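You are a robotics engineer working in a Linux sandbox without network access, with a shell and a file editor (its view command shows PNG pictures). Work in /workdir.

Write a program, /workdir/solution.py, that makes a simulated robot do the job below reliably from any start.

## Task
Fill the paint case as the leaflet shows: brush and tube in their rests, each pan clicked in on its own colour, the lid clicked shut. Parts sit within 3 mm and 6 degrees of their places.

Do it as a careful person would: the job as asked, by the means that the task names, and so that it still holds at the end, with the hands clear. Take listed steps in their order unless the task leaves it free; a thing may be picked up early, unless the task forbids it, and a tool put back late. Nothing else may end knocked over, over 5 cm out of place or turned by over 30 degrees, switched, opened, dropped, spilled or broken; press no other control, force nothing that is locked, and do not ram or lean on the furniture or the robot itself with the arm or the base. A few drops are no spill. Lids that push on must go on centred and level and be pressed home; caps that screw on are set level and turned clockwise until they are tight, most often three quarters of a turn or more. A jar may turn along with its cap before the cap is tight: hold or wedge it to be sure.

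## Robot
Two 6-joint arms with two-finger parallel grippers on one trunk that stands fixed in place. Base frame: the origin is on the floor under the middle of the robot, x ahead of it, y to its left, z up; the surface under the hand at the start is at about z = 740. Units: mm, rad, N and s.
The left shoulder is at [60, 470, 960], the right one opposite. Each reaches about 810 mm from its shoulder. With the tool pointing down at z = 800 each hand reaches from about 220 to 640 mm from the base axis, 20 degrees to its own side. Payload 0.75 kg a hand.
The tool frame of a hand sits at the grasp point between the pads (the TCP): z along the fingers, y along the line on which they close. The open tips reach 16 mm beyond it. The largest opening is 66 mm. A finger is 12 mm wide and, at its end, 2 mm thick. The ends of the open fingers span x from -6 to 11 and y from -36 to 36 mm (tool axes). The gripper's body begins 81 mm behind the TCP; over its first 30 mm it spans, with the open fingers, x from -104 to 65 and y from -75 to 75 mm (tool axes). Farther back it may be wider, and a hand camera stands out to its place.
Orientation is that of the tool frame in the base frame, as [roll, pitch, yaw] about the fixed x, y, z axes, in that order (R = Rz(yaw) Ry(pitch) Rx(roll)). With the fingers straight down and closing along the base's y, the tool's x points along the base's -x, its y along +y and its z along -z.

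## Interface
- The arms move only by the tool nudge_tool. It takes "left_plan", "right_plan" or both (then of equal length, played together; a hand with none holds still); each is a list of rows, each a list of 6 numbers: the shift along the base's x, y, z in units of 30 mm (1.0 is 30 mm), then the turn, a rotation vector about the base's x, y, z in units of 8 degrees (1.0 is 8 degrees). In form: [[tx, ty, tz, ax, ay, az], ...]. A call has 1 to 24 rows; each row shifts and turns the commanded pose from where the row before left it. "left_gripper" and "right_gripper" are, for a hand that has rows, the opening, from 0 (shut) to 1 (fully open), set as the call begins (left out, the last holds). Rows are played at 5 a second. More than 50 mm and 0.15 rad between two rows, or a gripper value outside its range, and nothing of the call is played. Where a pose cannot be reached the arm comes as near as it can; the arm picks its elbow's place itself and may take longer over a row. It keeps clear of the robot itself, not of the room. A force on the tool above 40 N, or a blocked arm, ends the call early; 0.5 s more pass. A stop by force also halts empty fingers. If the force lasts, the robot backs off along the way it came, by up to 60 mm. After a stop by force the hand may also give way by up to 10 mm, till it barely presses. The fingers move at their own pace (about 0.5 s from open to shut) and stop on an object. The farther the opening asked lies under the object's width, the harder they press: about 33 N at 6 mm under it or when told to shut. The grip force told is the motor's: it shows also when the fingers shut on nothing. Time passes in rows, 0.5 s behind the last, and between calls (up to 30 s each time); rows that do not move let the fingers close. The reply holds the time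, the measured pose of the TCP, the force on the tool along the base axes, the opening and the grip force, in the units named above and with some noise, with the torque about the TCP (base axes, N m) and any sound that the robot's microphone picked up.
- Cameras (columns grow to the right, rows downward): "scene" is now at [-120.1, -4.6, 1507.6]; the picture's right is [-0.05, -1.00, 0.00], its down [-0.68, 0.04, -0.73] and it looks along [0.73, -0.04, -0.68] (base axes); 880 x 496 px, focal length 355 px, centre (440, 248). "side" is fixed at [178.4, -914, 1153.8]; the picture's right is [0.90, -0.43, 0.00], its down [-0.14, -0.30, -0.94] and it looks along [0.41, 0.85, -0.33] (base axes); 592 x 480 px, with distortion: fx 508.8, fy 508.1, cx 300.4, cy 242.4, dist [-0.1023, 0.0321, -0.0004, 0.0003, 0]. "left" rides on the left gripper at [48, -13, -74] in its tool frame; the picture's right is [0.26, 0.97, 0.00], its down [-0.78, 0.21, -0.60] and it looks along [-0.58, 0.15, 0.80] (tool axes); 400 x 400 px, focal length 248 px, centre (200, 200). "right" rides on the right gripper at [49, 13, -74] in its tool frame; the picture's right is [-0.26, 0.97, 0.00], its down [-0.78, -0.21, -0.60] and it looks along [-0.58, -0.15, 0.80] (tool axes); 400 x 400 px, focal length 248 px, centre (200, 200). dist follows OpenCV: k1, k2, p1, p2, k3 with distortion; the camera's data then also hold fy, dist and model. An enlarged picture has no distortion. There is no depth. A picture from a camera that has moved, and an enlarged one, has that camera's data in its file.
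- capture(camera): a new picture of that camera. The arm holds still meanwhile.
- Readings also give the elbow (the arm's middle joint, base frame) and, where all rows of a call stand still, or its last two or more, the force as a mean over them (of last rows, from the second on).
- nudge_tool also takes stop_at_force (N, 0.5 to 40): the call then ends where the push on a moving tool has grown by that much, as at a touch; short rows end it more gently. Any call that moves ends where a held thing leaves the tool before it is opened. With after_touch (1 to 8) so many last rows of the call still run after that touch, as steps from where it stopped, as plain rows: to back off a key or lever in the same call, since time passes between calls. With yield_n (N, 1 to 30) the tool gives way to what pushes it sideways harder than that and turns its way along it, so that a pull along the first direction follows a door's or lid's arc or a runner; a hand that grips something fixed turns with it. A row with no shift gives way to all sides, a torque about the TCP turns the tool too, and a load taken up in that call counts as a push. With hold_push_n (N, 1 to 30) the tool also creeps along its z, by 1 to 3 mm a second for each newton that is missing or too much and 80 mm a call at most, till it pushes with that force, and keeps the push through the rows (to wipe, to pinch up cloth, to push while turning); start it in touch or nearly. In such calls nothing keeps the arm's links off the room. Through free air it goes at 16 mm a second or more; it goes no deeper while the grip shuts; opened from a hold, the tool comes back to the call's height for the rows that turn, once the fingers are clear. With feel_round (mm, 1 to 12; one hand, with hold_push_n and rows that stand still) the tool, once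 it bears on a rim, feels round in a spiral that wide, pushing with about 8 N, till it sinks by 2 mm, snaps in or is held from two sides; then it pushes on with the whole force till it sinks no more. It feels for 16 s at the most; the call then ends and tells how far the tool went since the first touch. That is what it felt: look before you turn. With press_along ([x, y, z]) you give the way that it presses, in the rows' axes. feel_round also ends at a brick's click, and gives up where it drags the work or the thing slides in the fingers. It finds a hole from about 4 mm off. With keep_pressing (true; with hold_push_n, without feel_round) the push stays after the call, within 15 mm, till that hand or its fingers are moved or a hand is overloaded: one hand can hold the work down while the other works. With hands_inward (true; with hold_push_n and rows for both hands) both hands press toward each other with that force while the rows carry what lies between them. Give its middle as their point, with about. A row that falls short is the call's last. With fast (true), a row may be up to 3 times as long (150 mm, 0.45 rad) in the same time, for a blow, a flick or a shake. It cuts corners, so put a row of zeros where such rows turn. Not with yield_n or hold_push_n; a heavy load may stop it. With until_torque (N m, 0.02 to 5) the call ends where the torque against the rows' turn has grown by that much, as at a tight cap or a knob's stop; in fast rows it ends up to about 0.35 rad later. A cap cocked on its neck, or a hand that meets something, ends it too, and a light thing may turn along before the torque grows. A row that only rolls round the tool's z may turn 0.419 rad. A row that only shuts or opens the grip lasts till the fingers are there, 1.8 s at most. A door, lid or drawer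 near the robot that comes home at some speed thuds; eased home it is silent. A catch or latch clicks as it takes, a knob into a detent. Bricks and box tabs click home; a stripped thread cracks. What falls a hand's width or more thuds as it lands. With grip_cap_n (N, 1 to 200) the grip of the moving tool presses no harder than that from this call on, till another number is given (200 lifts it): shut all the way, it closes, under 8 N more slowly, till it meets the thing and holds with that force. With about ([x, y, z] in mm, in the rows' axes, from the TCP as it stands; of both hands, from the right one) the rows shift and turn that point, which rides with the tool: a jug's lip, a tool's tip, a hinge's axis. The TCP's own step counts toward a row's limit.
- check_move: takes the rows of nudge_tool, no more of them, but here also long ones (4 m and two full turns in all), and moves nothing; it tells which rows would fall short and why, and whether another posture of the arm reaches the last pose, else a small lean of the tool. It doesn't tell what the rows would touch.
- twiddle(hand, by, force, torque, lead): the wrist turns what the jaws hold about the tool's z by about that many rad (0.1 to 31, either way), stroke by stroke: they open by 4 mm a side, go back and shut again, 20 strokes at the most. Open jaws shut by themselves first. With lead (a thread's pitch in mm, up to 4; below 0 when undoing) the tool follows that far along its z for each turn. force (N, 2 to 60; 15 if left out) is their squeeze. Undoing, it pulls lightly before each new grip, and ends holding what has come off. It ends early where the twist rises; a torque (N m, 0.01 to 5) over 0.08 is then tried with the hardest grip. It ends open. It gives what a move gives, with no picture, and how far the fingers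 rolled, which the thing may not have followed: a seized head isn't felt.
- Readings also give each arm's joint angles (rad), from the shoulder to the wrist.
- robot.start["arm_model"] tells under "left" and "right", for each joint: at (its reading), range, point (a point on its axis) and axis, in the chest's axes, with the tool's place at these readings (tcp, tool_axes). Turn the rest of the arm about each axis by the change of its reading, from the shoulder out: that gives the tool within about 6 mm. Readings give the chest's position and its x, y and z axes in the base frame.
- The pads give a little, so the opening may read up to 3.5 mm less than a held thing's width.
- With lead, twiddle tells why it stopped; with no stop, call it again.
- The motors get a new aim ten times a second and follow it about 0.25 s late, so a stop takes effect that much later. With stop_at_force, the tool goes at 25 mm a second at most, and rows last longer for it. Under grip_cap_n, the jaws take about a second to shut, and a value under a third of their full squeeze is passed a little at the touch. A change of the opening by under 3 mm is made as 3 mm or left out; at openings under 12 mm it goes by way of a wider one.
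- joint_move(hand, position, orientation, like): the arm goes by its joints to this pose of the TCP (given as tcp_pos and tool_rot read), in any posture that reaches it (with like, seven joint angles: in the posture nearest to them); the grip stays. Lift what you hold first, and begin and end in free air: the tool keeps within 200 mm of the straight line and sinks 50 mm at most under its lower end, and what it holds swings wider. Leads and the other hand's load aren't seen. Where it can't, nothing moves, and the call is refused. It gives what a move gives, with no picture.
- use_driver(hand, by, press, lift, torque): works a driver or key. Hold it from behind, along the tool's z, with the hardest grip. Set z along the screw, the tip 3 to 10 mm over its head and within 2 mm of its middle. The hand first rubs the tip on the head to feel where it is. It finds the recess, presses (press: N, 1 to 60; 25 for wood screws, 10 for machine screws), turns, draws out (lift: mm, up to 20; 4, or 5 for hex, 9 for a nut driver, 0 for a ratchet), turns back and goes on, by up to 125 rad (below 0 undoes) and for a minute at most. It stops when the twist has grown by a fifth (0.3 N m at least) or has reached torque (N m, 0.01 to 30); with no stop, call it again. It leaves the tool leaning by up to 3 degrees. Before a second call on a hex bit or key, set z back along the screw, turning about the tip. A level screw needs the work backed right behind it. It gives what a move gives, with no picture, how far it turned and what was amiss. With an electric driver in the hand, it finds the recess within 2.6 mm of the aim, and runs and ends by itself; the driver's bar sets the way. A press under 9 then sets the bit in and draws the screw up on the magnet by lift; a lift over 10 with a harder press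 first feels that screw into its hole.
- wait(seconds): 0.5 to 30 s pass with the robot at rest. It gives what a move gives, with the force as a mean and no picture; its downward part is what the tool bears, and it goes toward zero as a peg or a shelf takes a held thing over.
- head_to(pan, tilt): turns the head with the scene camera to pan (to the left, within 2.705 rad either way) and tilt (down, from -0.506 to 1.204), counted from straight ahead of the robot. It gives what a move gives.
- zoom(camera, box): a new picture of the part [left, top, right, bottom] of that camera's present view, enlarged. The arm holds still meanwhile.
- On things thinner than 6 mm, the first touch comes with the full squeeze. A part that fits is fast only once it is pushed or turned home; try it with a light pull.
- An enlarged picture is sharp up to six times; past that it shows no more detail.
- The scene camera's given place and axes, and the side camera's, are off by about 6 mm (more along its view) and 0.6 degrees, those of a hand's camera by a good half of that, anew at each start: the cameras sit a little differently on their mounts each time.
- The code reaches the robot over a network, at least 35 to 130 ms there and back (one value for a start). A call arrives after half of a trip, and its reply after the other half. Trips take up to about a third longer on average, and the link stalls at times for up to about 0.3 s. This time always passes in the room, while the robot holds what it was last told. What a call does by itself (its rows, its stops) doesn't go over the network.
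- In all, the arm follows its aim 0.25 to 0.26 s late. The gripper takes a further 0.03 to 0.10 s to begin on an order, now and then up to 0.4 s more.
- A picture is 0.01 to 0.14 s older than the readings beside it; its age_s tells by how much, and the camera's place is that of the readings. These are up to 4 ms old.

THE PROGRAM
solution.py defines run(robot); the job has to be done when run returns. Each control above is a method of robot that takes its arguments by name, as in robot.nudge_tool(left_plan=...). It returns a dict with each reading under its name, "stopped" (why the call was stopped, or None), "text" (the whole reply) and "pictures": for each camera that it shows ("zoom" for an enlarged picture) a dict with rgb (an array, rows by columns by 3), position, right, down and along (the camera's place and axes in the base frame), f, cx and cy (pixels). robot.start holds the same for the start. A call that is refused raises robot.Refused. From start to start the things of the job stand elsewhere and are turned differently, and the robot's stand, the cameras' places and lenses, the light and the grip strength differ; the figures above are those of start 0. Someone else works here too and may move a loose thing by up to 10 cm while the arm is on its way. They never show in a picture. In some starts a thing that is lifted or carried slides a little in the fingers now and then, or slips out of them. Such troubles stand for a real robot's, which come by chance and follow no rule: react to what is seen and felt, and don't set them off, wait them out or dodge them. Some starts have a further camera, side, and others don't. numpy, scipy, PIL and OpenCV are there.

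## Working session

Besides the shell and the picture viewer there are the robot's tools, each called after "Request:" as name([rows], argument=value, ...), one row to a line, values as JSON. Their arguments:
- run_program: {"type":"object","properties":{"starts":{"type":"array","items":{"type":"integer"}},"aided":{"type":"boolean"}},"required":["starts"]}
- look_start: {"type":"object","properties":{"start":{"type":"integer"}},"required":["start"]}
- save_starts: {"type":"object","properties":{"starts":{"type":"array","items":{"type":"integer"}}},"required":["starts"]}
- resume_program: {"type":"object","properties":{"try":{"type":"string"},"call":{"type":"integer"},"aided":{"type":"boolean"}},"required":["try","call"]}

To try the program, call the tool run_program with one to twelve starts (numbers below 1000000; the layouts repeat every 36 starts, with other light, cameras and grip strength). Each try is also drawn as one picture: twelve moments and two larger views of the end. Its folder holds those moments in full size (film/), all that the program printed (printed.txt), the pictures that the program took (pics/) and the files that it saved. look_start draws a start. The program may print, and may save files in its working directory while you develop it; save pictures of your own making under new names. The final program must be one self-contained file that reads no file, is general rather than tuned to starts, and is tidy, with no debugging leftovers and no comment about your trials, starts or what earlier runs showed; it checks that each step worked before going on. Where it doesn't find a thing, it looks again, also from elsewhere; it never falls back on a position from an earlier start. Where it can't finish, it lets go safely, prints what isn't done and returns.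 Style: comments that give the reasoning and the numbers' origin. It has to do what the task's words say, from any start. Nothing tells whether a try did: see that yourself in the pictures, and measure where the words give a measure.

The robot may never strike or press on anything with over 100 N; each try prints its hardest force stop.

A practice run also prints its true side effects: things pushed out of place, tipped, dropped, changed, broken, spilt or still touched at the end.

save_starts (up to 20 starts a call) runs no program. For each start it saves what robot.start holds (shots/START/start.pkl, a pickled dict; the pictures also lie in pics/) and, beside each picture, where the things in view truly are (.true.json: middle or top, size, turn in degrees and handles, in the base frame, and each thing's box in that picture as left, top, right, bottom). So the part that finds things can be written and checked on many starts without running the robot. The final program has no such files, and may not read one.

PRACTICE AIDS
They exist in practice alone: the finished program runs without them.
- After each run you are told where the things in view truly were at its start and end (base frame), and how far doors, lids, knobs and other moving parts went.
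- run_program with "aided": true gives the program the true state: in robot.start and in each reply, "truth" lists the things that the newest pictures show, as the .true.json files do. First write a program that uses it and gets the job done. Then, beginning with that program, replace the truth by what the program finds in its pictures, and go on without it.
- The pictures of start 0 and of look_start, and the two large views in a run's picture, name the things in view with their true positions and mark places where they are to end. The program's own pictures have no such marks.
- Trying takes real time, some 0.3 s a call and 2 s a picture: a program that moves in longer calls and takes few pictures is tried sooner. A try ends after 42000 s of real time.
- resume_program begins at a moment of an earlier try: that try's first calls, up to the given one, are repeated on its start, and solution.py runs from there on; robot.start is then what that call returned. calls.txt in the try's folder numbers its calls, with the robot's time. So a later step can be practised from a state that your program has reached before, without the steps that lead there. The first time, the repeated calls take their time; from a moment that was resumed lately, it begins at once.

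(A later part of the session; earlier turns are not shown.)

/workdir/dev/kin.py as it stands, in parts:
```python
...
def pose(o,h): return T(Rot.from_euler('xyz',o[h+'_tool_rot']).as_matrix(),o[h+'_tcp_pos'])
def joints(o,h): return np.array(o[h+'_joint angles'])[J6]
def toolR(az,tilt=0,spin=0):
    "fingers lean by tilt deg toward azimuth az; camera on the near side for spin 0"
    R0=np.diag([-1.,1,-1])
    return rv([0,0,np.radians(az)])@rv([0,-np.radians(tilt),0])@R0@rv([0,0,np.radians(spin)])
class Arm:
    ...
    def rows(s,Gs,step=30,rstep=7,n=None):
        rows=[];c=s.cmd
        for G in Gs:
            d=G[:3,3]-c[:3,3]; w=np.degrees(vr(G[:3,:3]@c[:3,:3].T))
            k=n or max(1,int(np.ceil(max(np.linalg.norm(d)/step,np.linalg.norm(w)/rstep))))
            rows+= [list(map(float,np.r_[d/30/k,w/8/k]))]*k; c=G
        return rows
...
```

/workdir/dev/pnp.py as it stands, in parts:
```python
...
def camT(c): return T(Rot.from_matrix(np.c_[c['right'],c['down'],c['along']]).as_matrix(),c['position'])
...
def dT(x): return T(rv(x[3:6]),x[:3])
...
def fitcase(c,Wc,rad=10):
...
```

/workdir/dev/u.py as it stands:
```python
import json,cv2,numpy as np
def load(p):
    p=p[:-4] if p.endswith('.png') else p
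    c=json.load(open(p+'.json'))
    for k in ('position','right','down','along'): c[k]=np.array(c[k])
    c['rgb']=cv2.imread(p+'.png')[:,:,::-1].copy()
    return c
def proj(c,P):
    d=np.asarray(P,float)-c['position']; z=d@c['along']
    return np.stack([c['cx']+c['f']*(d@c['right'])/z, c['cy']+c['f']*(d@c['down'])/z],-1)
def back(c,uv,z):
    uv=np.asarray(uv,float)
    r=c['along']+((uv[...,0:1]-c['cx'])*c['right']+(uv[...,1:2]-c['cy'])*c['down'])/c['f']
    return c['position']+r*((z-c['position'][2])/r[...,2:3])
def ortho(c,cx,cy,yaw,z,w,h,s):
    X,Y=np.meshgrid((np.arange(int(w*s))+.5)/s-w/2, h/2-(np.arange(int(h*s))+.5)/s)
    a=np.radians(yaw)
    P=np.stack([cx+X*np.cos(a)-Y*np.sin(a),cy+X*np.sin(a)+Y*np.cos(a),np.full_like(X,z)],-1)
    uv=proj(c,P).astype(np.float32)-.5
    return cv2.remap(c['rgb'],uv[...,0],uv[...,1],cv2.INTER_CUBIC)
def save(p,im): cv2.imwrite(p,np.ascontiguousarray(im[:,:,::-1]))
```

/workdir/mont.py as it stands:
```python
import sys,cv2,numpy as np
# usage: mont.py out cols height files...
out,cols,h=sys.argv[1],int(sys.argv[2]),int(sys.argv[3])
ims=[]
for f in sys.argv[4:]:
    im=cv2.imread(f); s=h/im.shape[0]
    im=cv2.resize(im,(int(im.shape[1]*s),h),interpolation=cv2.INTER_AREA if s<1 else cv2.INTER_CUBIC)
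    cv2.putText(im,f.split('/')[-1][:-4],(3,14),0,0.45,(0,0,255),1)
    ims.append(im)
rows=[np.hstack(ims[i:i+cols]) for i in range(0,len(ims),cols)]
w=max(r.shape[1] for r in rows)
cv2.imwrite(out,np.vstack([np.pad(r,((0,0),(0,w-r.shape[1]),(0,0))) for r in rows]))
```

View /workdir/pics/a.png

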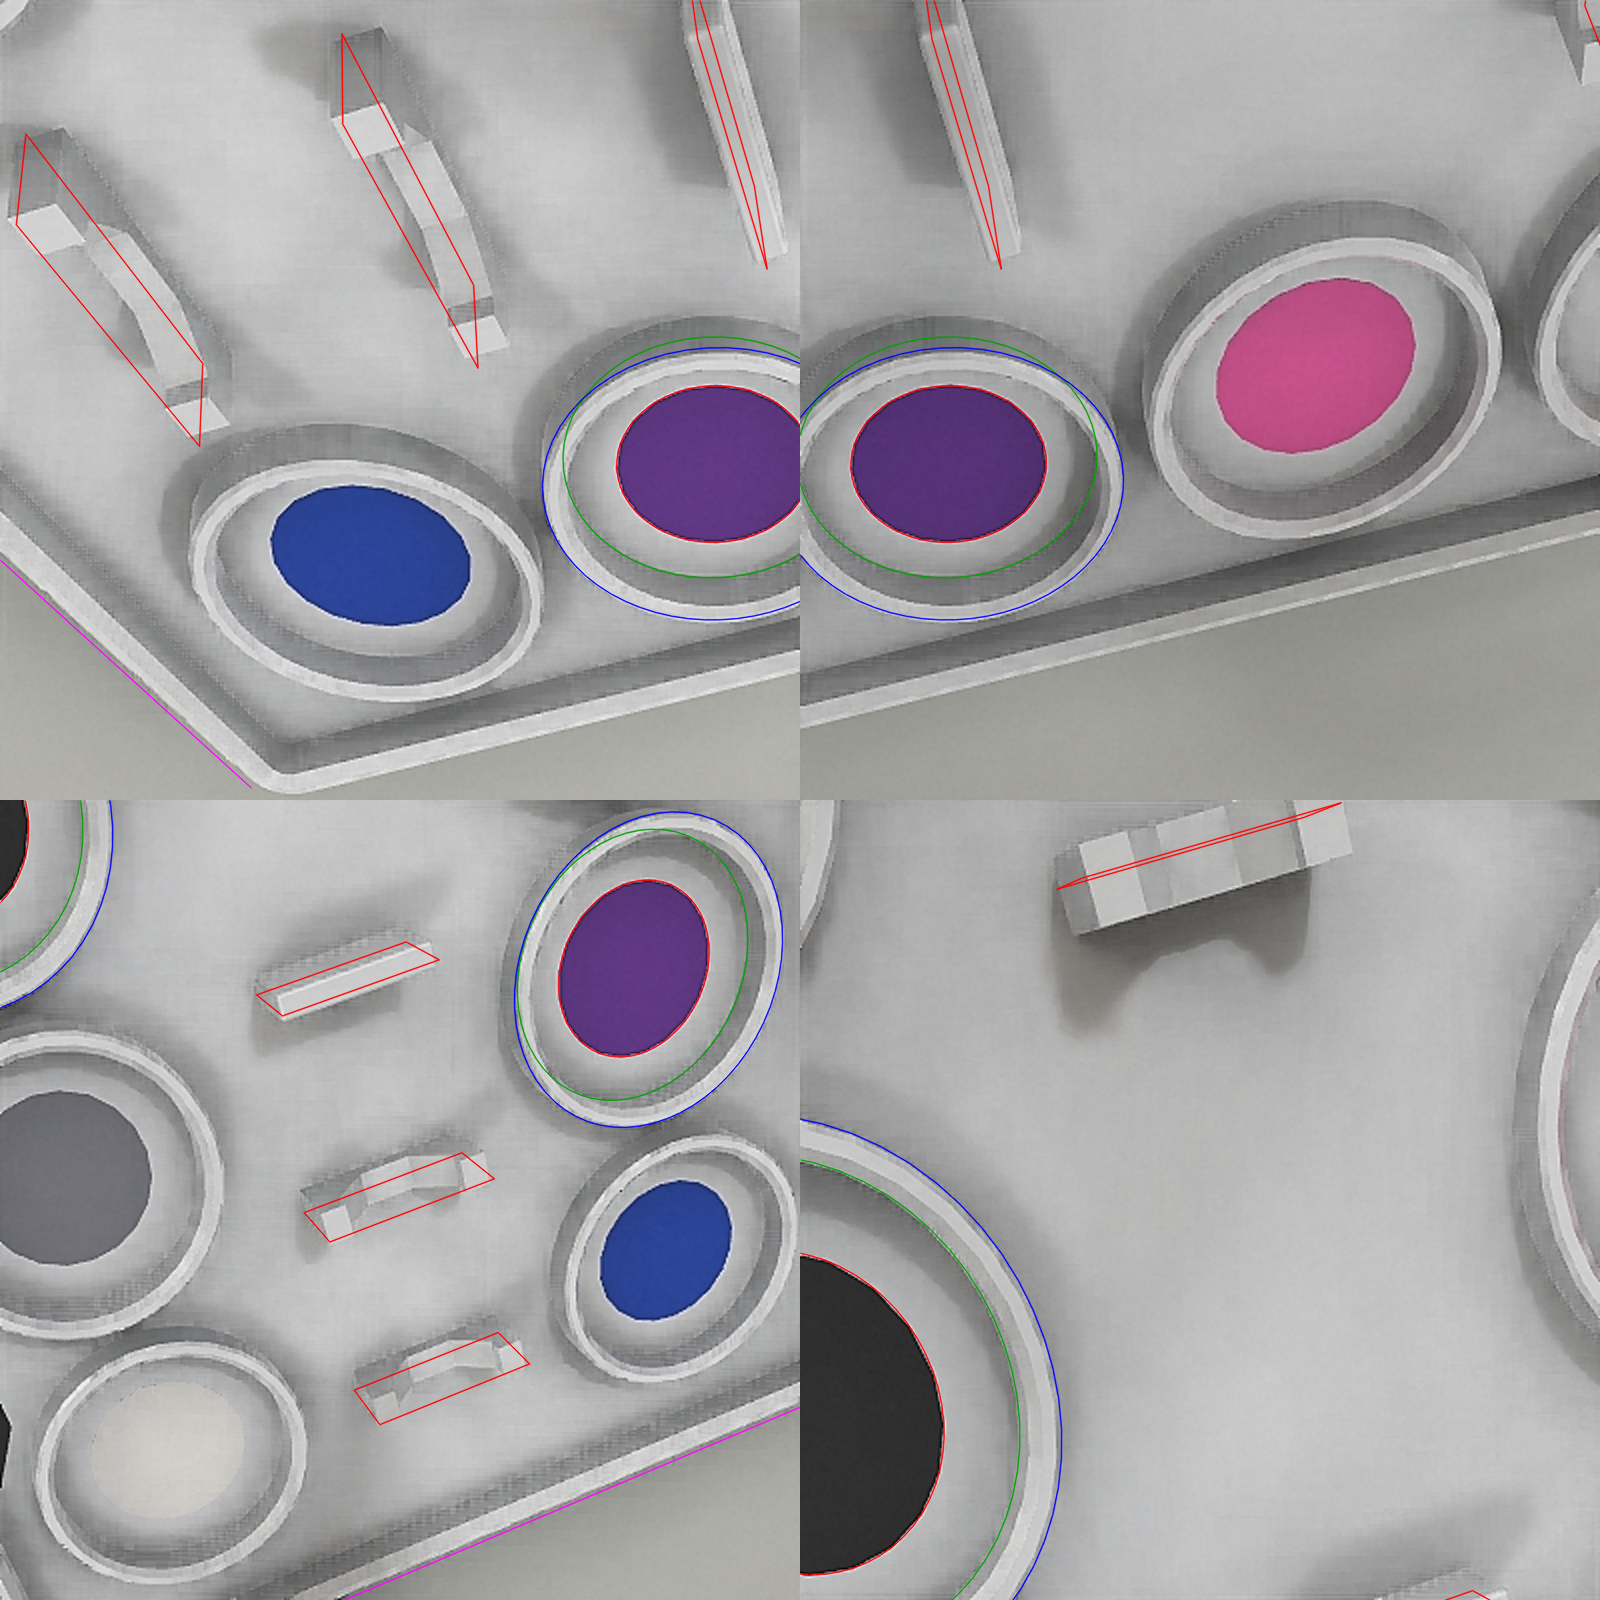

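```bash
cd /workdir/dev; cat > t4.py <<'E'
from pnp import *
import pickle
ims=[]
for s in (0,5,33,31):
    d=pickle.load(open(f'/workdir/shots/{s}/start.pkl','rb')); c=d['pictures']['side']
    K=np.array([[c['f'],0,c['cx']],[0,c['fy'],c['cy']],[0,0,1]]); c=dict(c); c['rgb']=cv2.undistort(c['rgb'],K,c['dist'])
    im=(255*(c['rgb']/255)**.6).astype(np.uint8)
    for x,z,col in((150,740,(255,0,0)),(200,740,(0,255,0)),(250,740,(0,0,255)),(174,833,(255,255,0))):
        for y in np.arange(-500,500,100):
            u,v=proj(c,[x,y,z]); cv2.circle(im,(int(u),int(v)),1,col,-1)
    ims.append(im[100:,:330]); print(c['position'])
save('/workdir/pics/a.png',np.hstack(ims))
E
python3 t4.py; cd ..; cat > solution.py <<'E'
import sys; sys.path.insert(0,'/workdir/dev')
from pnp import *
import pickle
TIP=np.array([3.6,0,16.75])
def run(robot):
    L=Arm(robot,'left'); R=Arm(robot,'right'); log=[]
    def cap(A,box=None):
        o=robot.zoom(camera=A.h,box=box) if box else robot.capture(camera=A.h); c=o['pictures']['zoom' if box else A.h]
        log.append((A.h,{k:v for k,v in A.o.items() if k!='pictures'},c)); return c
    L.go(T(toolR(0),[250,450,1020]));R.go(T(toolR(0),[250,-450,1020]))
    cap(L);cap(R)
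    robot.head_to(pan=0,tilt=.85); p=robot.capture(camera='scene')['pictures']['scene']
    for P in((800,-140,800),(560,290,750),(560,-330,750),(500,0,750)):
        u,v=proj(p,P); h=45 if P[0]<700 else 40
        robot.zoom(camera='scene',box=[int(u-h*1.77),int(v-h),int(u+h*1.77),int(v+h)])
    t=[t for t in robot.start['truth'] if t['name']=='paint case'][0]; cx,cy,_=t['centre']
    for A,sy in((L,470),(R,-470)):
        az=np.degrees(np.arctan2(cy-sy,cx-60)); D=np.hypot(cy-sy,cx-60); u=np.array([np.cos(np.radians(az)),np.sin(np.radians(az)),0])
        for r,z,tl,sp,da in((550,880,0,0,0),(450,900,10,0,0),(600,840,20,0,0),(520,830,10,0,8),(600,850,15,80,0),(600,850,15,160,0),(560,950,-10,0,-6),(600,850,15,-80,0),(570,880,0,-160,0),(630,860,35,0,0),(400,960,15,0,0),(600,840,20,0,0)):
            r+=min(0,D-620); a=np.radians(az+da)
            A.go(T(toolR(az+da,tl,sp),[60+r*np.cos(a),sy+r*np.sin(a),z]),still=4); cap(A)
        A.go(T(toolR(0),[250,sy*.96,1020]))
    for x in (300,280,260,240,220):
        for tl in (20,):
            G=T(toolR(-66,tl),[x,0,753])@T(np.eye(3),-TIP); G1=G.copy(); G1[2,3]+=150
            print(x,robot.check_move(left_plan=L.rows([G1,G],n=1))['text'])
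    pickle.dump(log,open('log.pkl','wb')); pickle.dump({k:v for k,v in robot.start.items() if k!='pictures'},open('start.pkl','wb'))
E
```

```text
[ 178.4 -914.  1153.8]
[ 199.8 -891.  1119.2]
[ -163.7 -1182.8  1148.5]
[  30.6 -905.  1193.4]
```

View /workdir/pics/a.png

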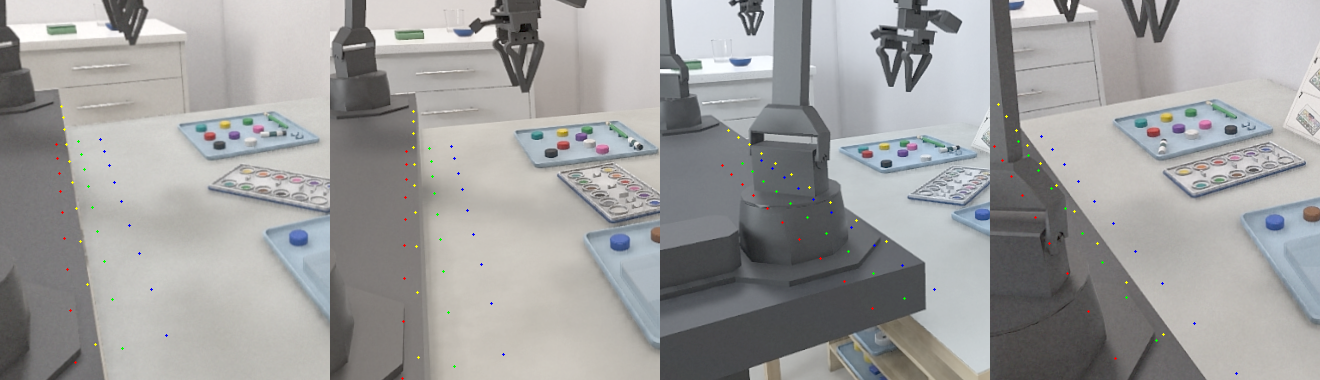

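Request:
run_program(starts=[5,7,26], aided=true)

```text
start 5: the program ran to its end; ended at 103 s after 69 calls; force stops 0; side effects: none; picture: runs/008_start5/film.png
truly, at the start (base frame, mm): paint case middle [511.0, -14.0, 747.0], turned -84.0 degrees; short brush middle [650.0, 346.0, 754.0], turned -90.0 degrees; paint tube middle [650.0, 215.0, 754.0], turned -90.0 degrees; teal paint pan middle [450.0, 375.0, 751.0], turned 90.0 degrees; red paint pan middle [490.0, 271.0, 751.0], turned 19.0 degrees; black paint pan middle [450.0, 225.0, 751.0], turned 90.0 degrees; yellow paint pan middle [515.0, 375.0, 751.0], turned 90.0 degrees; purple paint pan middle [549.0, 322.0, 751.0], turned 15.0 degrees; white paint pan middle [552.0, 263.0, 751.0], turned -88.0 degrees; green paint pan middle [580.0, 375.0, 751.0], turned 90.0 degrees; pink paint pan middle [566.0, 210.0, 751.0], turned -167.0 degrees; blue paint pan middle [446.0, -228.0, 751.0], turned 90.0 degrees; brown paint pan middle [512.0, -228.0, 751.0], turned 90.0 degrees; orange paint pan middle [578.0, -228.0, 751.0], turned 90.0 degrees; grey paint pan middle [635.0, -261.0, 751.0], turned 83.0 degrees; case lid middle [545.0, -365.0, 762.0], turned 0.0 degrees
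truly, at the end (base frame, mm): paint case middle [508.0, -15.0, 747.0], turned -83.0 degrees; short brush middle [650.0, 346.0, 754.0], turned -90.0 degrees; paint tube middle [650.0, 215.0, 754.0], turned -90.0 degrees; teal paint pan middle [450.0, 375.0, 751.0], turned 90.0 degrees; red paint pan middle [490.0, 271.0, 751.0], turned 19.0 degrees; black paint pan middle [450.0, 225.0, 751.0], turned 90.0 degrees; yellow paint pan middle [515.0, 375.0, 751.0], turned 90.0 degrees; purple paint pan middle [549.0, 322.0, 751.0], turned 15.0 degrees; white paint pan middle [552.0, 263.0, 751.0], turned -88.0 degrees; green paint pan middle [580.0, 375.0, 751.0], turned 90.0 degrees; pink paint pan middle [566.0, 210.0, 751.0], turned -167.0 degrees; blue paint pan middle [446.0, -228.0, 751.0], turned 90.0 degrees; brown paint pan middle [512.0, -228.0, 751.0], turned 90.0 degrees; orange paint pan middle [578.0, -228.0, 751.0], turned 90.0 degrees; grey paint pan middle [635.0, -261.0, 751.0], turned 83.0 degrees; case lid middle [545.0, -365.0, 762.0], turned 0.0 degrees
300 every row is in reach
280 every row is in reach
260 left hand would fall short: row 2 (row 2: the arm would meet the robot's body; short by 15.0 mm and 0.0 rad; no clear posture reaches the last pose from here; it does with the tool turned by [0.262, 0.035, 0.0] rad about the base axes)
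240 left hand would fall short: row 2 (row 2: the arm would meet the robot's body; short by 34.0 mm and 0.0 rad; no clear posture reaches the last pose from here; it does with the tool turned by [-0.035, 0.244, -0.105] rad about the base axes)
220 left hand would fall short: row 2 (row 2: the arm would meet the robot's body; short by 34.0 mm and 0.0 rad; no clear posture reaches the last pose from here; it does with the tool turned by [-0.07, 0.471, -0.192] rad about the base axes)

start 7: the program ran to its end; ended at 106 s after 69 calls; force stops 0; side effects: none; picture: runs/008_start7/film.png
truly, at the start (base frame, mm): paint case middle [475.0, 60.0, 747.0], turned -173.0 degrees; short brush middle [638.0, 401.0, 754.0], turned -87.0 degrees; paint tube middle [454.0, 254.0, 751.0], turned 46.0 degrees; teal paint pan middle [437.0, 421.0, 751.0], turned 93.0 degrees; red paint pan middle [471.0, 376.0, 751.0], turned -75.0 degrees; black paint pan middle [570.0, 272.0, 751.0], turned 25.0 degrees; yellow paint pan middle [502.0, 424.0, 751.0], turned 93.0 degrees; purple paint pan middle [523.0, 359.0, 751.0], turned -155.0 degrees; white paint pan middle [516.0, 298.0, 751.0], turned -165.0 degrees; green paint pan middle [567.0, 427.0, 751.0], turned 93.0 degrees; pink paint pan middle [600.0, 341.0, 751.0], turned 93.0 degrees; blue paint pan middle [447.0, -156.0, 751.0], turned 84.0 degrees; brown paint pan middle [513.0, -162.0, 751.0], turned 84.0 degrees; orange paint pan middle [567.0, -199.0, 751.0], turned -171.0 degrees; grey paint pan middle [644.0, -175.0, 751.0], turned 84.0 degrees; case lid middle [532.0, -302.0, 762.0], turned -6.0 degrees
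truly, at the end (base frame, mm): paint case middle [475.0, 60.0, 747.0], turned -173.0 degrees; short brush middle [638.0, 401.0, 754.0], turned -87.0 degrees; paint tube middle [454.0, 254.0, 751.0], turned 46.0 degrees; teal paint pan middle [437.0, 421.0, 751.0], turned 93.0 degrees; red paint pan middle [471.0, 376.0, 751.0], turned -75.0 degrees; black paint pan middle [570.0, 272.0, 751.0], turned 25.0 degrees; yellow paint pan middle [502.0, 424.0, 751.0], turned 93.0 degrees; purple paint pan middle [523.0, 359.0, 751.0], turned -155.0 degrees; white paint pan middle [516.0, 298.0, 751.0], turned -165.0 degrees; green paint pan middle [567.0, 427.0, 751.0], turned 93.0 degrees; pink paint pan middle [600.0, 341.0, 751.0], turned 93.0 degrees; blue paint pan middle [447.0, -156.0, 751.0], turned 84.0 degrees; brown paint pan middle [513.0, -162.0, 751.0], turned 84.0 degrees; orange paint pan middle [567.0, -199.0, 751.0], turned -171.0 degrees; grey paint pan middle [644.0, -175.0, 751.0], turned 84.0 degrees; case lid middle [532.0, -302.0, 762.0], turned -6.0 degrees
300 every row is in reach
280 every row is in reach
260 every row is in reach
240 left hand would fall short: row 2 (row 2: the arm would meet the robot's body; short by 38.0 mm and 0.0 rad; no clear posture reaches the last pose from here; it does with the tool turned by [-0.105, 0.227, -0.087] rad about the base axes)
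220 left hand would fall short: row 2 (row 2: the arm would meet the robot's body; short by 67.0 mm and 0.0 rad; no clear posture reaches the last pose from here)

start 26: the program ran to its end; ended at 107 s after 69 calls; force stops 0; side effects: none; picture: runs/008_start26/film.png
truly, at the start (base frame, mm): paint case middle [485.0, -61.0, 747.0], turned -1.0 degrees; short brush middle [650.0, 296.0, 754.0], turned -90.0 degrees; paint tube middle [577.0, 189.0, 751.0], turned 143.0 degrees; teal paint pan middle [450.0, 325.0, 751.0], turned 90.0 degrees; red paint pan middle [450.0, 250.0, 751.0], turned 90.0 degrees; black paint pan middle [448.0, 195.0, 751.0], turned -179.0 degrees; yellow paint pan middle [515.0, 325.0, 751.0], turned 90.0 degrees; purple paint pan middle [515.0, 250.0, 751.0], turned 90.0 degrees; white paint pan middle [515.0, 175.0, 751.0], turned 90.0 degrees; green paint pan middle [580.0, 325.0, 751.0], turned 90.0 degrees; pink paint pan middle [580.0, 250.0, 751.0], turned 90.0 degrees; blue paint pan middle [446.0, -278.0, 751.0], turned 90.0 degrees; brown paint pan middle [512.0, -278.0, 751.0], turned 90.0 degrees; orange paint pan middle [565.0, -275.0, 751.0], turned 21.0 degrees; grey paint pan middle [644.0, -278.0, 751.0], turned 90.0 degrees; case lid middle [545.0, -415.0, 762.0], turned 0.0 degrees
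truly, at the end (base frame, mm): paint case middle [401.0, -63.0, 747.0], turned 5.0 degrees; short brush middle [650.0, 296.0, 754.0], turned -90.0 degrees; paint tube middle [577.0, 189.0, 751.0], turned 143.0 degrees; teal paint pan middle [450.0, 325.0, 751.0], turned 90.0 degrees; red paint pan middle [450.0, 250.0, 751.0], turned 90.0 degrees; black paint pan middle [448.0, 195.0, 751.0], turned -179.0 degrees; yellow paint pan middle [515.0, 325.0, 751.0], turned 90.0 degrees; purple paint pan middle [515.0, 250.0, 751.0], turned 90.0 degrees; white paint pan middle [515.0, 175.0, 751.0], turned 90.0 degrees; green paint pan middle [580.0, 325.0, 751.0], turned 90.0 degrees; pink paint pan middle [580.0, 250.0, 751.0], turned 90.0 degrees; blue paint pan middle [446.0, -278.0, 751.0], turned 90.0 degrees; brown paint pan middle [512.0, -278.0, 751.0], turned 90.0 degrees; orange paint pan middle [565.0, -275.0, 751.0], turned 21.0 degrees; grey paint pan middle [644.0, -278.0, 751.0], turned 90.0 degrees; case lid middle [545.0, -415.0, 762.0], turned 0.0 degrees
300 every row is in reach
280 every row is in reach
260 left hand would fall short: row 2 (row 2: the arm would meet the robot's body; short by 24.0 mm and 0.0 rad; no clear posture reaches the last pose from here; it does with the tool turned by [-0.209, 0.122, -0.07] rad about the base axes)
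240 left hand would fall short: row 2 (row 2: the arm would meet the robot's body; short by 32.0 mm and 0.0 rad; no clear posture reaches the last pose from here; it does with the tool turned by [-0.052, 0.244, -0.105] rad about the base axes)
220 left hand would fall short: row 2 (row 2: the arm would meet the robot's body; short by 32.0 mm and 0.0 rad; no clear posture reaches the last pose from here; it does with the tool turned by [-0.105, 0.471, -0.209] rad about the base axes)
```

```bash
cd /workdir/dev; cat > t5.py <<'E'
from pnp import *
import pickle
out={}
for s in (5,7,26):
    log=pickle.load(open(f'/workdir/runs/008_start{s}/log.pkl','rb')); st=pickle.load(open(f'/workdir/runs/008_start{s}/start.pkl','rb'))
    t=[t for t in st['truth'] if t['name']=='paint case'][0]
    print('start',s); out[s]=[]
    for h,o,c in log[2:]:
        tt=[t for t in o.get('truth',[]) if t['name']=='paint case']; t=tt[0] if tt else t
        Wc=T(rv([0,0,np.radians(t['yaw'])]),t['centre'][:2]+[745])
        try: M,n,res,rad=fitcase(c,Wc)
        except Exception as e: print(h,'fail'); continue
        Ct=Wc@np.linalg.inv(M); Cr=camT(c); Tr=pose(o,h); Tt=Ct@np.linalg.inv(Cr)@Tr
        print(h[0],t['centre'][:2],n,round(res,2),round(rad,1),'rot',np.degrees(vr(Ct[:3,:3]@Cr[:3,:3].T)).round(1),'err',(Tt[:3,3]-Tr[:3,3]).round(1),Tr[2,3],joints(o,h).round(1))
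        out[s].append((h,o,c,M,n,res,rad,Wc))
pickle.dump(out,open('/tmp/cal.pkl','wb'))
E
python3 t5.py; cd ../runs/008_start26/pics; ls *zoom.png
```

```text
start 5
l [511.0, -14.0] 10 0.12 9.3 rot [-4.   5.6  2.4] err [-1.6  9.6  1.8] 879.2 [ 0.8  0.8  1.   0.   1.4 -0. ]
l [511.0, -14.0] 7 0.16 8.9 rot [-3.6  5.2  4.1] err [ 0.   9.3 -0.3] 895.0 [ 0.8  0.3  1.7  0.   1.  -0. ]
l [511.0, -14.0] 9 0.15 9.5 rot [-3.8  5.3  3.7] err [ 3.3 11.8 -0.5] 839.7 [ 0.8  0.8  1.2  0.   0.9 -0. ]
l [511.0, -14.0] 3 0.09 9.0 rot [-5.3  3.5  3.2] err [ 5.5  8.9 -8.6] 819.9 [ 0.7  0.6  1.5  0.   0.9 -0. ]
l [511.0, -14.0] 9 0.12 9.6 rot [-3.8  5.   3.1] err [5.1 6.  1.9] 847.7 [ 0.8  0.8  1.   0.   1.1 -1.4]
l [511.0, -14.0] 5 0.1 9.6 rot [-4.2  5.7  3. ] err [2.6 1.3 2.8] 848.1 [ 0.8  0.8  1.  -0.   1.1 -2.8]
l [511.0, -14.0] 8 0.1 9.4 rot [-3.3  5.7  0.8] err [ 1.7  9.7 -0.6] 904.4 [ 0.9  1.1  0.3 -0.2  1.8 -1. ]
l [511.0, -14.0] 7 0.13 9.6 rot [-4.1  5.7  2.5] err [-3.5 11.4 -1.7] 812.1 [ 0.8  1.1  0.7 -0.1  1.3  0.5]
l [511.0, -14.0] 6 0.09 9.6 rot [-4.1  5.8  1.6] err [-6.2  9.2 -0.1] 821.6 [ 0.8  1.2  0.3 -0.1  1.6  0.9]
l [511.0, -14.0] 6 0.15 9.7 rot [-4.5  4.6  4. ] err [13.7  8.   5.6] 800.3 [ 0.7  0.9  1.1  0.3  0.5 -2.2]
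l [511.0, -14.0] 5 0.12 9.4 rot [-4.4  4.3  4.4] err [7.2 1.3 2.6] 899.6 [ 0.7  0.2  1.9  0.2  0.8 -2.1]
l [511.0, -14.0] 7 0.11 9.7 rot [-4.4  4.7  3.6] err [8.9 3.8 5. ] 781.6 [ 0.7  1.   1.   0.2  0.9 -2. ]
r [511.0, -14.0] 8 0.09 9.5 rot [-2.2 -3.5  1.5] err [-0.7  5.4  0.7] 881.9 [ 0.8  0.8  1.   0.   1.4 -0. ]
r [511.0, -14.0] 7 0.09 9.3 rot [-2.2 -3.1  2.6] err [-2.   6.2  2.5] 895.0 [ 0.8  0.3  1.7  0.   1.  -0. ]
r [511.0, -14.0] 10 0.09 9.7 rot [-2.2 -3.3  2.3] err [-4.5  6.6  2. ] 840.4 [ 0.8  0.8  1.2  0.   0.9 -0. ]
r [511.0, -14.0] 5 0.13 9.4 rot [-1.6 -3.4  2.8] err [-2.9  7.2  1. ] 820.9 [ 0.9  0.6  1.5  0.   0.9 -0. ]
r [511.0, -14.0] 8 0.08 9.7 rot [-2.1 -3.7  2. ] err [-3.9  5.6  1.8] 850.3 [ 0.8  0.8  1.  -0.   1.   1.4]
r [511.0, -14.0] 7 0.07 9.7 rot [-2.4 -3.7  1.8] err [-4.   6.4  2.2] 849.3 [ 0.8  0.8  1.  -0.   1.1  2.8]
r [511.0, -14.0] 7 0.09 9.6 rot [-2.5 -3.4 -0.2] err [-1.6  5.  -0.7] 918.1 [0.7 1.1 0.2 0.2 1.9 0.8]
r [511.0, -14.0] 8 0.08 9.7 rot [-2.5 -3.4  1.3] err [-1.9  4.6 -0.3] 819.0 [ 0.8  1.   0.7  0.1  1.3 -0.7]
r [511.0, -14.0] 8 0.1 9.8 rot [-2.5 -3.6  0.5] err [-1.4  5.6 -0.6] 827.5 [ 0.8  1.2  0.3  0.1  1.7 -1.1]
r [511.0, -14.0] 8 0.1 9.7 rot [-1.7 -3.6  3. ] err [-10.2  10.    2.8] 806.7 [ 0.9  0.9  1.2 -0.3  0.5  2. ]
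r [511.0, -14.0] 5 0.1 9.5 rot [-1.5 -3.5  2.9] err [-3.8  8.5  3.5] 906.2 [ 0.9  0.2  1.9 -0.2  0.8  1.9]
r [511.0, -14.0] 6 0.09 9.8 rot [-1.8 -3.6  2.5] err [-6.   7.7  2.8] 784.8 [ 0.9  0.9  1.  -0.2  0.8  1.8]
start 7
l [475.0, 60.0] 10 0.07 9.6 rot [-0.9  1.3  2.7] err [ 1.4  3.  -6.3] 878.5 [ 0.8  0.6  1.3  0.   1.3 -0. ]
l [475.0, 60.0] 8 0.1 9.5 rot [-1.   1.4  2.9] err [ 2.8  2.1 -6.6] 894.4 [ 0.8  0.2  1.9  0.   0.9 -0. ]
l [475.0, 60.0] 8 0.09 9.7 rot [-1.3  1.7  2.8] err [ 4.4  2.9 -5.9] 836.9 [ 0.8  0.6  1.4  0.   0.7 -0. ]
l [475.0, 60.0] 5 0.12 9.7 rot [-1.1  1.1  3.2] err [ 2.7  2.8 -6.2] 820.3 [ 0.6  0.5  1.7  0.   0.8 -0. ]
l [475.0, 60.0] 9 0.08 9.7 rot [-1.3  1.6  2.7] err [ 3.4 -0.4 -5.1] 847.3 [ 0.8  0.7  1.3  0.   0.9 -1.4]
l [475.0, 60.0] 7 0.08 9.8 rot [-1.2  1.5  2.7] err [ 0.1 -0.8 -5.6] 847.0 [ 0.8  0.7  1.3 -0.   1.  -2.8]
l [475.0, 60.0] 9 0.09 9.5 rot [-0.5  1.2  2.1] err [ 1.   3.3 -6. ] 945.4 [ 0.9  0.8  0.7  0.   1.8 -0. ]
l [475.0, 60.0] 7 0.1 9.7 rot [-1.3  1.5  2.7] err [ 0.2  3.7 -6.6] 835.9 [ 0.8  0.7  1.3 -0.   0.9  1.4]
l [475.0, 60.0] 4 0.08 9.7 rot [-1.   1.2  2.5] err [-2.8  0.8 -5.8] 876.4 [ 0.8  0.7  1.1 -0.   1.4  2.8]
l [475.0, 60.0] 5 0.09 9.7 rot [-1.5  1.9  2.7] err [ 6.5  3.4 -5.3] 846.8 [ 0.8  0.6  1.5  0.   0.4 -0. ]
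l [475.0, 60.0] 6 0.1 9.4 rot [-1.1  1.7  2.7] err [ 2.9  1.5 -5.7] 956.0 [ 0.8 -0.1  2.   0.   0.9 -0. ]
l [475.0, 60.0] 8 0.08 9.8 rot [-1.3  1.7  2.8] err [ 4.4  3.  -5.9] 835.6 [ 0.8  0.6  1.4  0.   0.7 -0. ]
r [475.0, 60.0] 10 0.1 9.8 rot [-0.6  0.7 -1.2] err [ 2.1  6.1 -1.5] 880.7 [ 0.9  0.8  1.   0.   1.4 -0. ]
r [475.0, 60.0] 5 0.09 9.8 rot [-0.4  1.  -1. ] err [ 2.2  6.7 -0.4] 894.7 [ 0.9  0.3  1.7  0.   1.  -0. ]
r [475.0, 60.0] 9 0.1 9.8 rot [-0.3  1.1 -0.9] err [ 1.9  7.1 -0.1] 839.6 [ 0.9  0.8  1.2  0.   0.9 -0. ]
r [475.0, 60.0] 5 0.1 9.8 rot [-0.5  0.8 -1. ] err [ 1.   7.2 -0.7] 819.8 [ 1.   0.6  1.5  0.   0.9 -0. ]
r [475.0, 60.0] 7 0.08 9.8 rot [-0.1  0.7 -1.1] err [ 7.3 -0.7 -1.1] 849.4 [ 0.9  0.8  1.1 -0.   1.   1.4]
r [475.0, 60.0] 5 0.07 9.9 rot [-0.4  0.3 -1.2] err [ 1.4 -7.4 -2.9] 849.3 [ 0.9  0.8  1.  -0.   1.1  2.8]
r [475.0, 60.0] 5 0.1 9.8 rot [-0.5  0.5 -1.2] err [ 4.7  0.8 -3.1] 919.8 [0.8 1.1 0.3 0.2 1.9 0.8]
r [475.0, 60.0] 8 0.07 9.9 rot [-0.7  0.9 -1. ] err [-3.4  5.6 -0.6] 823.6 [ 0.9  1.   0.7  0.1  1.3 -0.7]
r [475.0, 60.0] 5 0.1 9.9 rot [-0.8  0.6 -1.2] err [-7.   1.6 -0.7] 829.8 [ 0.9  1.2  0.3  0.1  1.7 -1.3]
r [475.0, 60.0] 7 0.1 9.8 rot [ 0.1  0.8 -0.9] err [ 7.7 -0.9 -0. ] 808.2 [ 1.   0.9  1.2 -0.2  0.5  1.8]
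r [475.0, 60.0] 4 0.1 9.7 rot [-0.   0.2 -1.2] err [ 8.6 -0.7 -2.9] 909.8 [ 1.   0.2  1.9 -0.1  0.8  1.7]
r [475.0, 60.0] 7 0.08 9.9 rot [ 0.   0.7 -1. ] err [ 7.6 -1.2 -0.5] 790.7 [ 1.   0.9  1.1 -0.1  0.8  1.6]
start 26
l [485.0, -61.0] 9 0.07 9.8 rot [-0.6  0.9  0.5] err [-4.4  3.5  6. ] 880.2 [ 0.9  0.8  1.   0.   1.4 -0. ]
l [485.0, -61.0] 4 0.08 9.7 rot [-0.5  1.   0.8] err [-3.9  3.3  4.9] 891.7 [ 0.9  0.3  1.7  0.   1.  -0. ]
l [485.0, -61.0] 9 0.09 9.8 rot [-0.6  0.9  0.7] err [-4.5  5.2  4. ] 840.9 [ 0.9  0.8  1.2  0.   0.9 -0. ]
l [485.0, -61.0] 2 0.19 9.4 rot [-3.  -1.5  3.7] err [ -7.5  -6.6 -11.2] 819.0 [ 0.7  0.6  1.5  0.   0.9 -0. ]
l [485.0, -61.0] 11 0.09 9.9 rot [-0.7  1.2  0.6] err [0.1 5.2 5.1] 847.9 [ 0.9  0.8  1.   0.   1.1 -1.4]
l [485.0, -61.0] 6 0.08 9.8 rot [-0.4  1.3  0.6] err [1.1 0.3 6.2] 848.0 [ 0.9  0.8  1.  -0.   1.1 -2.8]
l [485.0, -61.0] 9 0.09 9.8 rot [-0.6  1.1  0.2] err [-1.3  4.2  5.9] 909.7 [ 1.   1.1  0.3 -0.2  1.8 -1. ]
l [485.0, -61.0] 5 0.08 9.8 rot [-0.4  0.8  0.6] err [-6.3  2.2  4.3] 813.1 [ 0.9  1.   0.7 -0.1  1.3  0.5]
l [485.0, -61.0] 1 0.0 41.5 rot [ 43.8  -6.  -65.4] err [-27.3 -90.    9.4] 818.7 [ 0.9  1.2  0.3 -0.1  1.6  1. ]
l [401.0, -63.0] 5 0.12 9.8 rot [-1.   1.3  0.3] err [1.9 6.1 3.6] 800.8 [ 0.8  0.9  1.2  0.3  0.5 -2.1]
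l [401.0, -63.0] 9 0.09 9.8 rot [-0.6  1.1  0.6] err [2.6 4.3 5.4] 900.8 [ 0.8  0.2  1.9  0.2  0.8 -2. ]
l [401.0, -63.0] 8 0.1 9.9 rot [-0.7  1.2  0.4] err [2.  5.1 4.7] 781.7 [ 0.8  0.9  1.   0.2  0.8 -1.9]
r [401.0, -63.0] 7 0.07 9.9 rot [-0.7 -4.2  5.7] err [-2.4  5.7  1.1] 878.1 [ 0.8  0.6  1.2  0.   1.3 -0. ]
r [401.0, -63.0] 9 0.09 9.8 rot [-1.  -4.5  6.1] err [-3.5  6.4  2.8] 895.1 [ 0.8  0.2  1.9  0.   0.9 -0. ]
r [401.0, -63.0] 4 0.08 9.9 rot [-1.5 -5.   5.8] err [-6.2  7.2  3.1] 838.5 [ 0.8  0.7  1.4  0.   0.8 -0. ]
r [401.0, -63.0] 8 0.09 9.9 rot [-0.3 -4.4  6.4] err [-5.1  7.6  2.5] 819.7 [ 0.9  0.5  1.6  0.   0.8 -0. ]
r [401.0, -63.0] 4 0.09 9.9 rot [-1.4 -4.4  5.9] err [-7.7 10.1  3.1] 849.0 [ 0.8  0.7  1.3 -0.   0.9  1.4]
r [401.0, -63.0] 7 0.07 9.9 rot [-0.8 -4.2  6. ] err [-5.1 12.6  4.1] 849.2 [ 0.8  0.7  1.2 -0.   1.   2.8]
r [401.0, -63.0] 6 0.08 9.8 rot [-0.8 -3.8  4.6] err [-2.4  5.2  0.3] 949.7 [0.7 0.9 0.6 0.  1.9 0. ]
r [401.0, -63.0] 5 0.09 9.9 rot [-0.8 -4.8  5.8] err [-1.5  8.3  3.5] 837.7 [ 0.8  0.7  1.2  0.   1.  -1.4]
r [401.0, -63.0] 7 0.11 9.9 rot [-0.2 -3.8  5.6] err [-0.4 11.7  1.2] 878.2 [ 0.8  0.8  1.  -0.   1.4 -2.8]
r [401.0, -63.0] 1 nan 28.2 rot [-1.4 -0.2 80.4] err [ -0.5  69.8 -69.2] 849.1 [ 0.8  0.6  1.5  0.1  0.5 -0.1]
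r [401.0, -63.0] 9 0.09 9.8 rot [-1.4 -4.9  5.6] err [-3.4  5.8  3.9] 959.2 [ 0.8 -0.1  2.   0.   0.9 -0. ]
r [401.0, -63.0] 4 0.08 9.9 rot [-1.5 -5.   5.8] err [-6.4  7.   3.2] 839.6 [ 0.8  0.6  1.4  0.   0.8 -0. ]
008_zoom.png
009_zoom.png
010_zoom.png
011_zoom.png
numpy/_core/fromnumeric.py:3860: RuntimeWarning: Mean of empty slice.
  return _methods._mean(a, axis=axis, dtype=dtype,
numpy/_core/_methods.py:144: RuntimeWarning: invalid value encountered in scalar divide
  ret = ret.dtype.type(ret / rcount)
```

```bash
cd /workdir/dev; cat > t6.py <<'E'
from pnp import *
import pickle
out=pickle.load(open('/tmp/cal.pkl','rb'))
for s in out:
  st=pickle.load(open(f'/workdir/runs/008_start{s}/start.pkl','rb'))
  for h in('left','right'):
    k=Kin(st,h); ob=[x for x in out[s] if x[0]==h and x[4]>=4]
    if s!=7: ob=[x for x in ob if np.allclose(x[7],ob[0][7])]
    if s==5 and h=='left': ob=ob[:-1]
    Wc=ob[0][7]
    def grav(q):
        M,J=k.fk(q,True); Z=J[3:].T
        # gravity torque lever of lumped masses at elbow, wrist and hand
        A=np.eye(4); P=[]
        for a,p,d in zip(k.ax,k.pt,q-k.q0):
            P.append(A[:3,:3]@p+A[:3,3]); R=rv(a*d); A=A@T(R,p-R@p)
        hand=M[:3,3]-110*M[:3,2]; ms=[(1,(P[1]+P[2])/2,1.0),(2,(P[2]+P[4])/2,.9),(5,hand,.9)]
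        return np.array([sum(m*np.cross(c-P[j],[0,0,-9.81e-3])@Z[j] for i,c,m in ms if i>=j) for j in range(6)])
    for name,mask in(('rigid',[0]*6+[0]*3+[1]*6),('joint',[1]*6+[0]*3+[0]*6),('joint+sag',[1]*9+[0]*6),('all',[1]*15)):
        mask=np.array(mask+[1]*9)
        def f(p,prior=True):
            p=p*mask; r=[]
            W=Wc@T(rv([0,0,p[23]]),[p[21],p[22],0])
            for _,o,c,M,n,_,_,_ in ob:
                q=joints(o,h); Tr=pose(o,h); g=grav(q)
                dq=p[:6]+np.r_[0,p[6]*g[1],p[7]*g[2],p[8]*g[3],p[8]*g[4],0]
                Tt=k.fk(q+dq)@np.linalg.inv(k.fk(q))@Tr
                Tt=T(rv(p[12:15])@Tt[:3,:3],Tt[:3,3]+p[9:12])
                C=Tt@dT(p[15:21])@np.linalg.inv(Tr)@camT(c)
                Cm=W@np.linalg.inv(M); D=np.linalg.inv(camT(c))@Tr
                r.append(np.r_[((C@D)[:3,3]-(Cm@D)[:3,3]),200*vr(C[:3,:3]@Cm[:3,:3].T)])
            if not prior: return np.array(r)
            return np.r_[np.ravel(r),p*np.r_[[3]*6,30,30,5,[.02]*3,[2]*3,[.1]*3,[50]*3,.5,.5,40]]
        r=least_squares(f,np.zeros(24),x_scale='jac'); e=f(r.x,False); p=r.x*mask
        print(s,h,name,len(ob),'pos',e[:,:3].std().round(2),'rot',np.degrees(e[:,3:].std()/200).round(2),'dq',(p[:6]*1000).round(),'sag',(p[6:9]*1000).round(1),'w',p[9:12].round(1),(p[12:15]*1000).round())
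E
python3 t6.py; cd ../runs/008_start7/pics; python3 /workdir/mont.py /workdir/pics/a.png 2 400 008_zoom.png ../../008_start26/pics/008_zoom.png ../../008_start5/pics/008_zoom.png ../../008_start5/pics/009_zoom.png
```

```text
5 left rigid 10 pos 1.83 rot 0.64 dq [ 0. -0. -0. -0.  0. -0.] sag [ 0. -0.  0.] w [2.1 7.6 7.5] [-74.  99.  58.]
5 left joint 10 pos 0.44 rot 0.18 dq [-41.  -6.  -4. 119.  24.   3.] sag [ 0. -0. -0.] w [-0. -0.  0.] [0. 0. 0.]
5 left joint+sag 10 pos 0.42 rot 0.18 dq [-41.  -3. -18. 119.  24.   3.] sag [-0.4  3.4  2.2] w [-0. -0. -0.] [-0. -0. -0.]
5 left all 10 pos 0.29 rot 0.12 dq [-23. -10. -17. 103.  30.  -3.] sag [ 0.2  1.3 -6.9] w [ 4.5  8.2 -7. ] [-9. 16. 10.]
5 right rigid 12 pos 1.6 rot 0.54 dq [ 0. -0. -0. -0.  0. -0.] sag [ 0. -0.  0.] w [-2.5  7.9 -3.1] [-42. -65.  47.]
5 right joint 12 pos 0.31 rot 0.08 dq [ 31.   5.  -0. -75. -20.  -3.] sag [-0. -0. -0.] w [-0.  0.  0.] [ 0. -0. -0.]
5 right joint+sag 12 pos 0.3 rot 0.07 dq [ 31.   8.   1. -75. -20.  -3.] sag [-0.2 -0.7  3.4] w [-0. -0. -0.] [ 0. -0.  0.]
5 right all 12 pos 0.22 rot 0.05 dq [ 11.  13.  -0. -67. -20.   2.] sag [-0.3 -0.5  1.4] w [-8.7  7.6  1.6] [-5. -9.  7.]
7 left rigid 12 pos 0.51 rot 0.17 dq [ 0. -0. -0. -0.  0. -0.] sag [ 0. -0.  0.] w [ 0.9  2.5 -0.2] [-17.  23.  14.]
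7 left joint 12 pos 0.21 rot 0.05 dq [-12.   0.   1.  29.   3.  31.] sag [-0.  0.  0.] w [ 0. -0. -0.] [-0. -0.  0.]
7 left joint+sag 12 pos 0.19 rot 0.05 dq [-12.   7.  -1.  29.   3.  31.] sag [-0.5 -0.3 -2.3] w [-0.  0. -0.] [0. 0. 0.]
7 left all 12 pos 0.18 rot 0.04 dq [-8. 10. -4. 29.  2. 34.] sag [-0.6 -0.2 -1.8] w [ 0.4  2.6 -0.3] [ 2.  1. -4.]
7 right rigid 12 pos 0.67 rot 0.08 dq [ 0. -0. -0. -0. -0. -0.] sag [ 0. -0. -0.] w [-0.1 -1.1  2.7] [-10.   8.  -2.]
7 right joint 12 pos 0.51 rot 0.08 dq [  0.   3. -11.  -1.  20.  23.] sag [0. 0. 0.] w [-0. -0. -0.] [-0. -0.  0.]
7 right joint+sag 12 pos 0.44 rot 0.08 dq [  0.  14. -23.  -2.  20.  24.] sag [-0.8  2.3  2.3] w [ 0. -0. -0.] [-0.  0. -0.]
7 right all 12 pos 0.39 rot 0.06 dq [  3.   4. -20.  -8.  22.  23.] sag [-0.4  1.3  2.4] w [ 0.5 -0.6 -4.6] [ 0.  9. -3.]
26 left rigid 7 pos 0.37 rot 0.1 dq [ 0. -0.  0.  0. -0. -0.] sag [0. 0. 0.] w [-1.5  1.1  1.3] [-8. 19. 11.]
26 left joint 7 pos 0.2 rot 0.04 dq [-5.  2. -5. 20.  9.  3.] sag [-0.  0. -0.] w [ 0. -0.  0.] [-0. -0.  0.]
26 left joint+sag 7 pos 0.16 rot 0.04 dq [ -5.   7. -21.  20.   9.   3.] sag [-0.5  4.2 -1.7] w [ 0. -0.  0.] [ 0. -0.  0.]
26 left all 7 pos 0.15 rot 0.03 dq [ -3.  13. -22.  17.   5.   1.] sag [-0.8  3.8 -2. ] w [-0.6  2.1  1.2] [0. 3. 3.]
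26 right rigid 11 pos 1.21 rot 0.33 dq [0. 0. 0. 0. 0. 0.] sag [ 0.  0. -0.] w [-3.7  9.3  1.1] [-10. -72.  55.]
26 right joint 11 pos 0.21 rot 0.05 dq [ 34.   3.   2. -55. -50. -72.] sag [ 0. -0. -0.] w [-0.  0.  0.] [-0. -0. -0.]
26 right joint+sag 11 pos 0.21 rot 0.05 dq [ 34.  -1.   6. -55. -51. -72.] sag [ 0.3 -0.4 -3.2] w [0. 0. 0.] [-0. -0. -0.]
26 right all 11 pos 0.15 rot 0.03 dq [ 11.   9.  -1. -52. -49. -66.] sag [-0.2 -0.3 -2.6] w [-11.7   4.9   0.7] [-2. -3.  8.]
```

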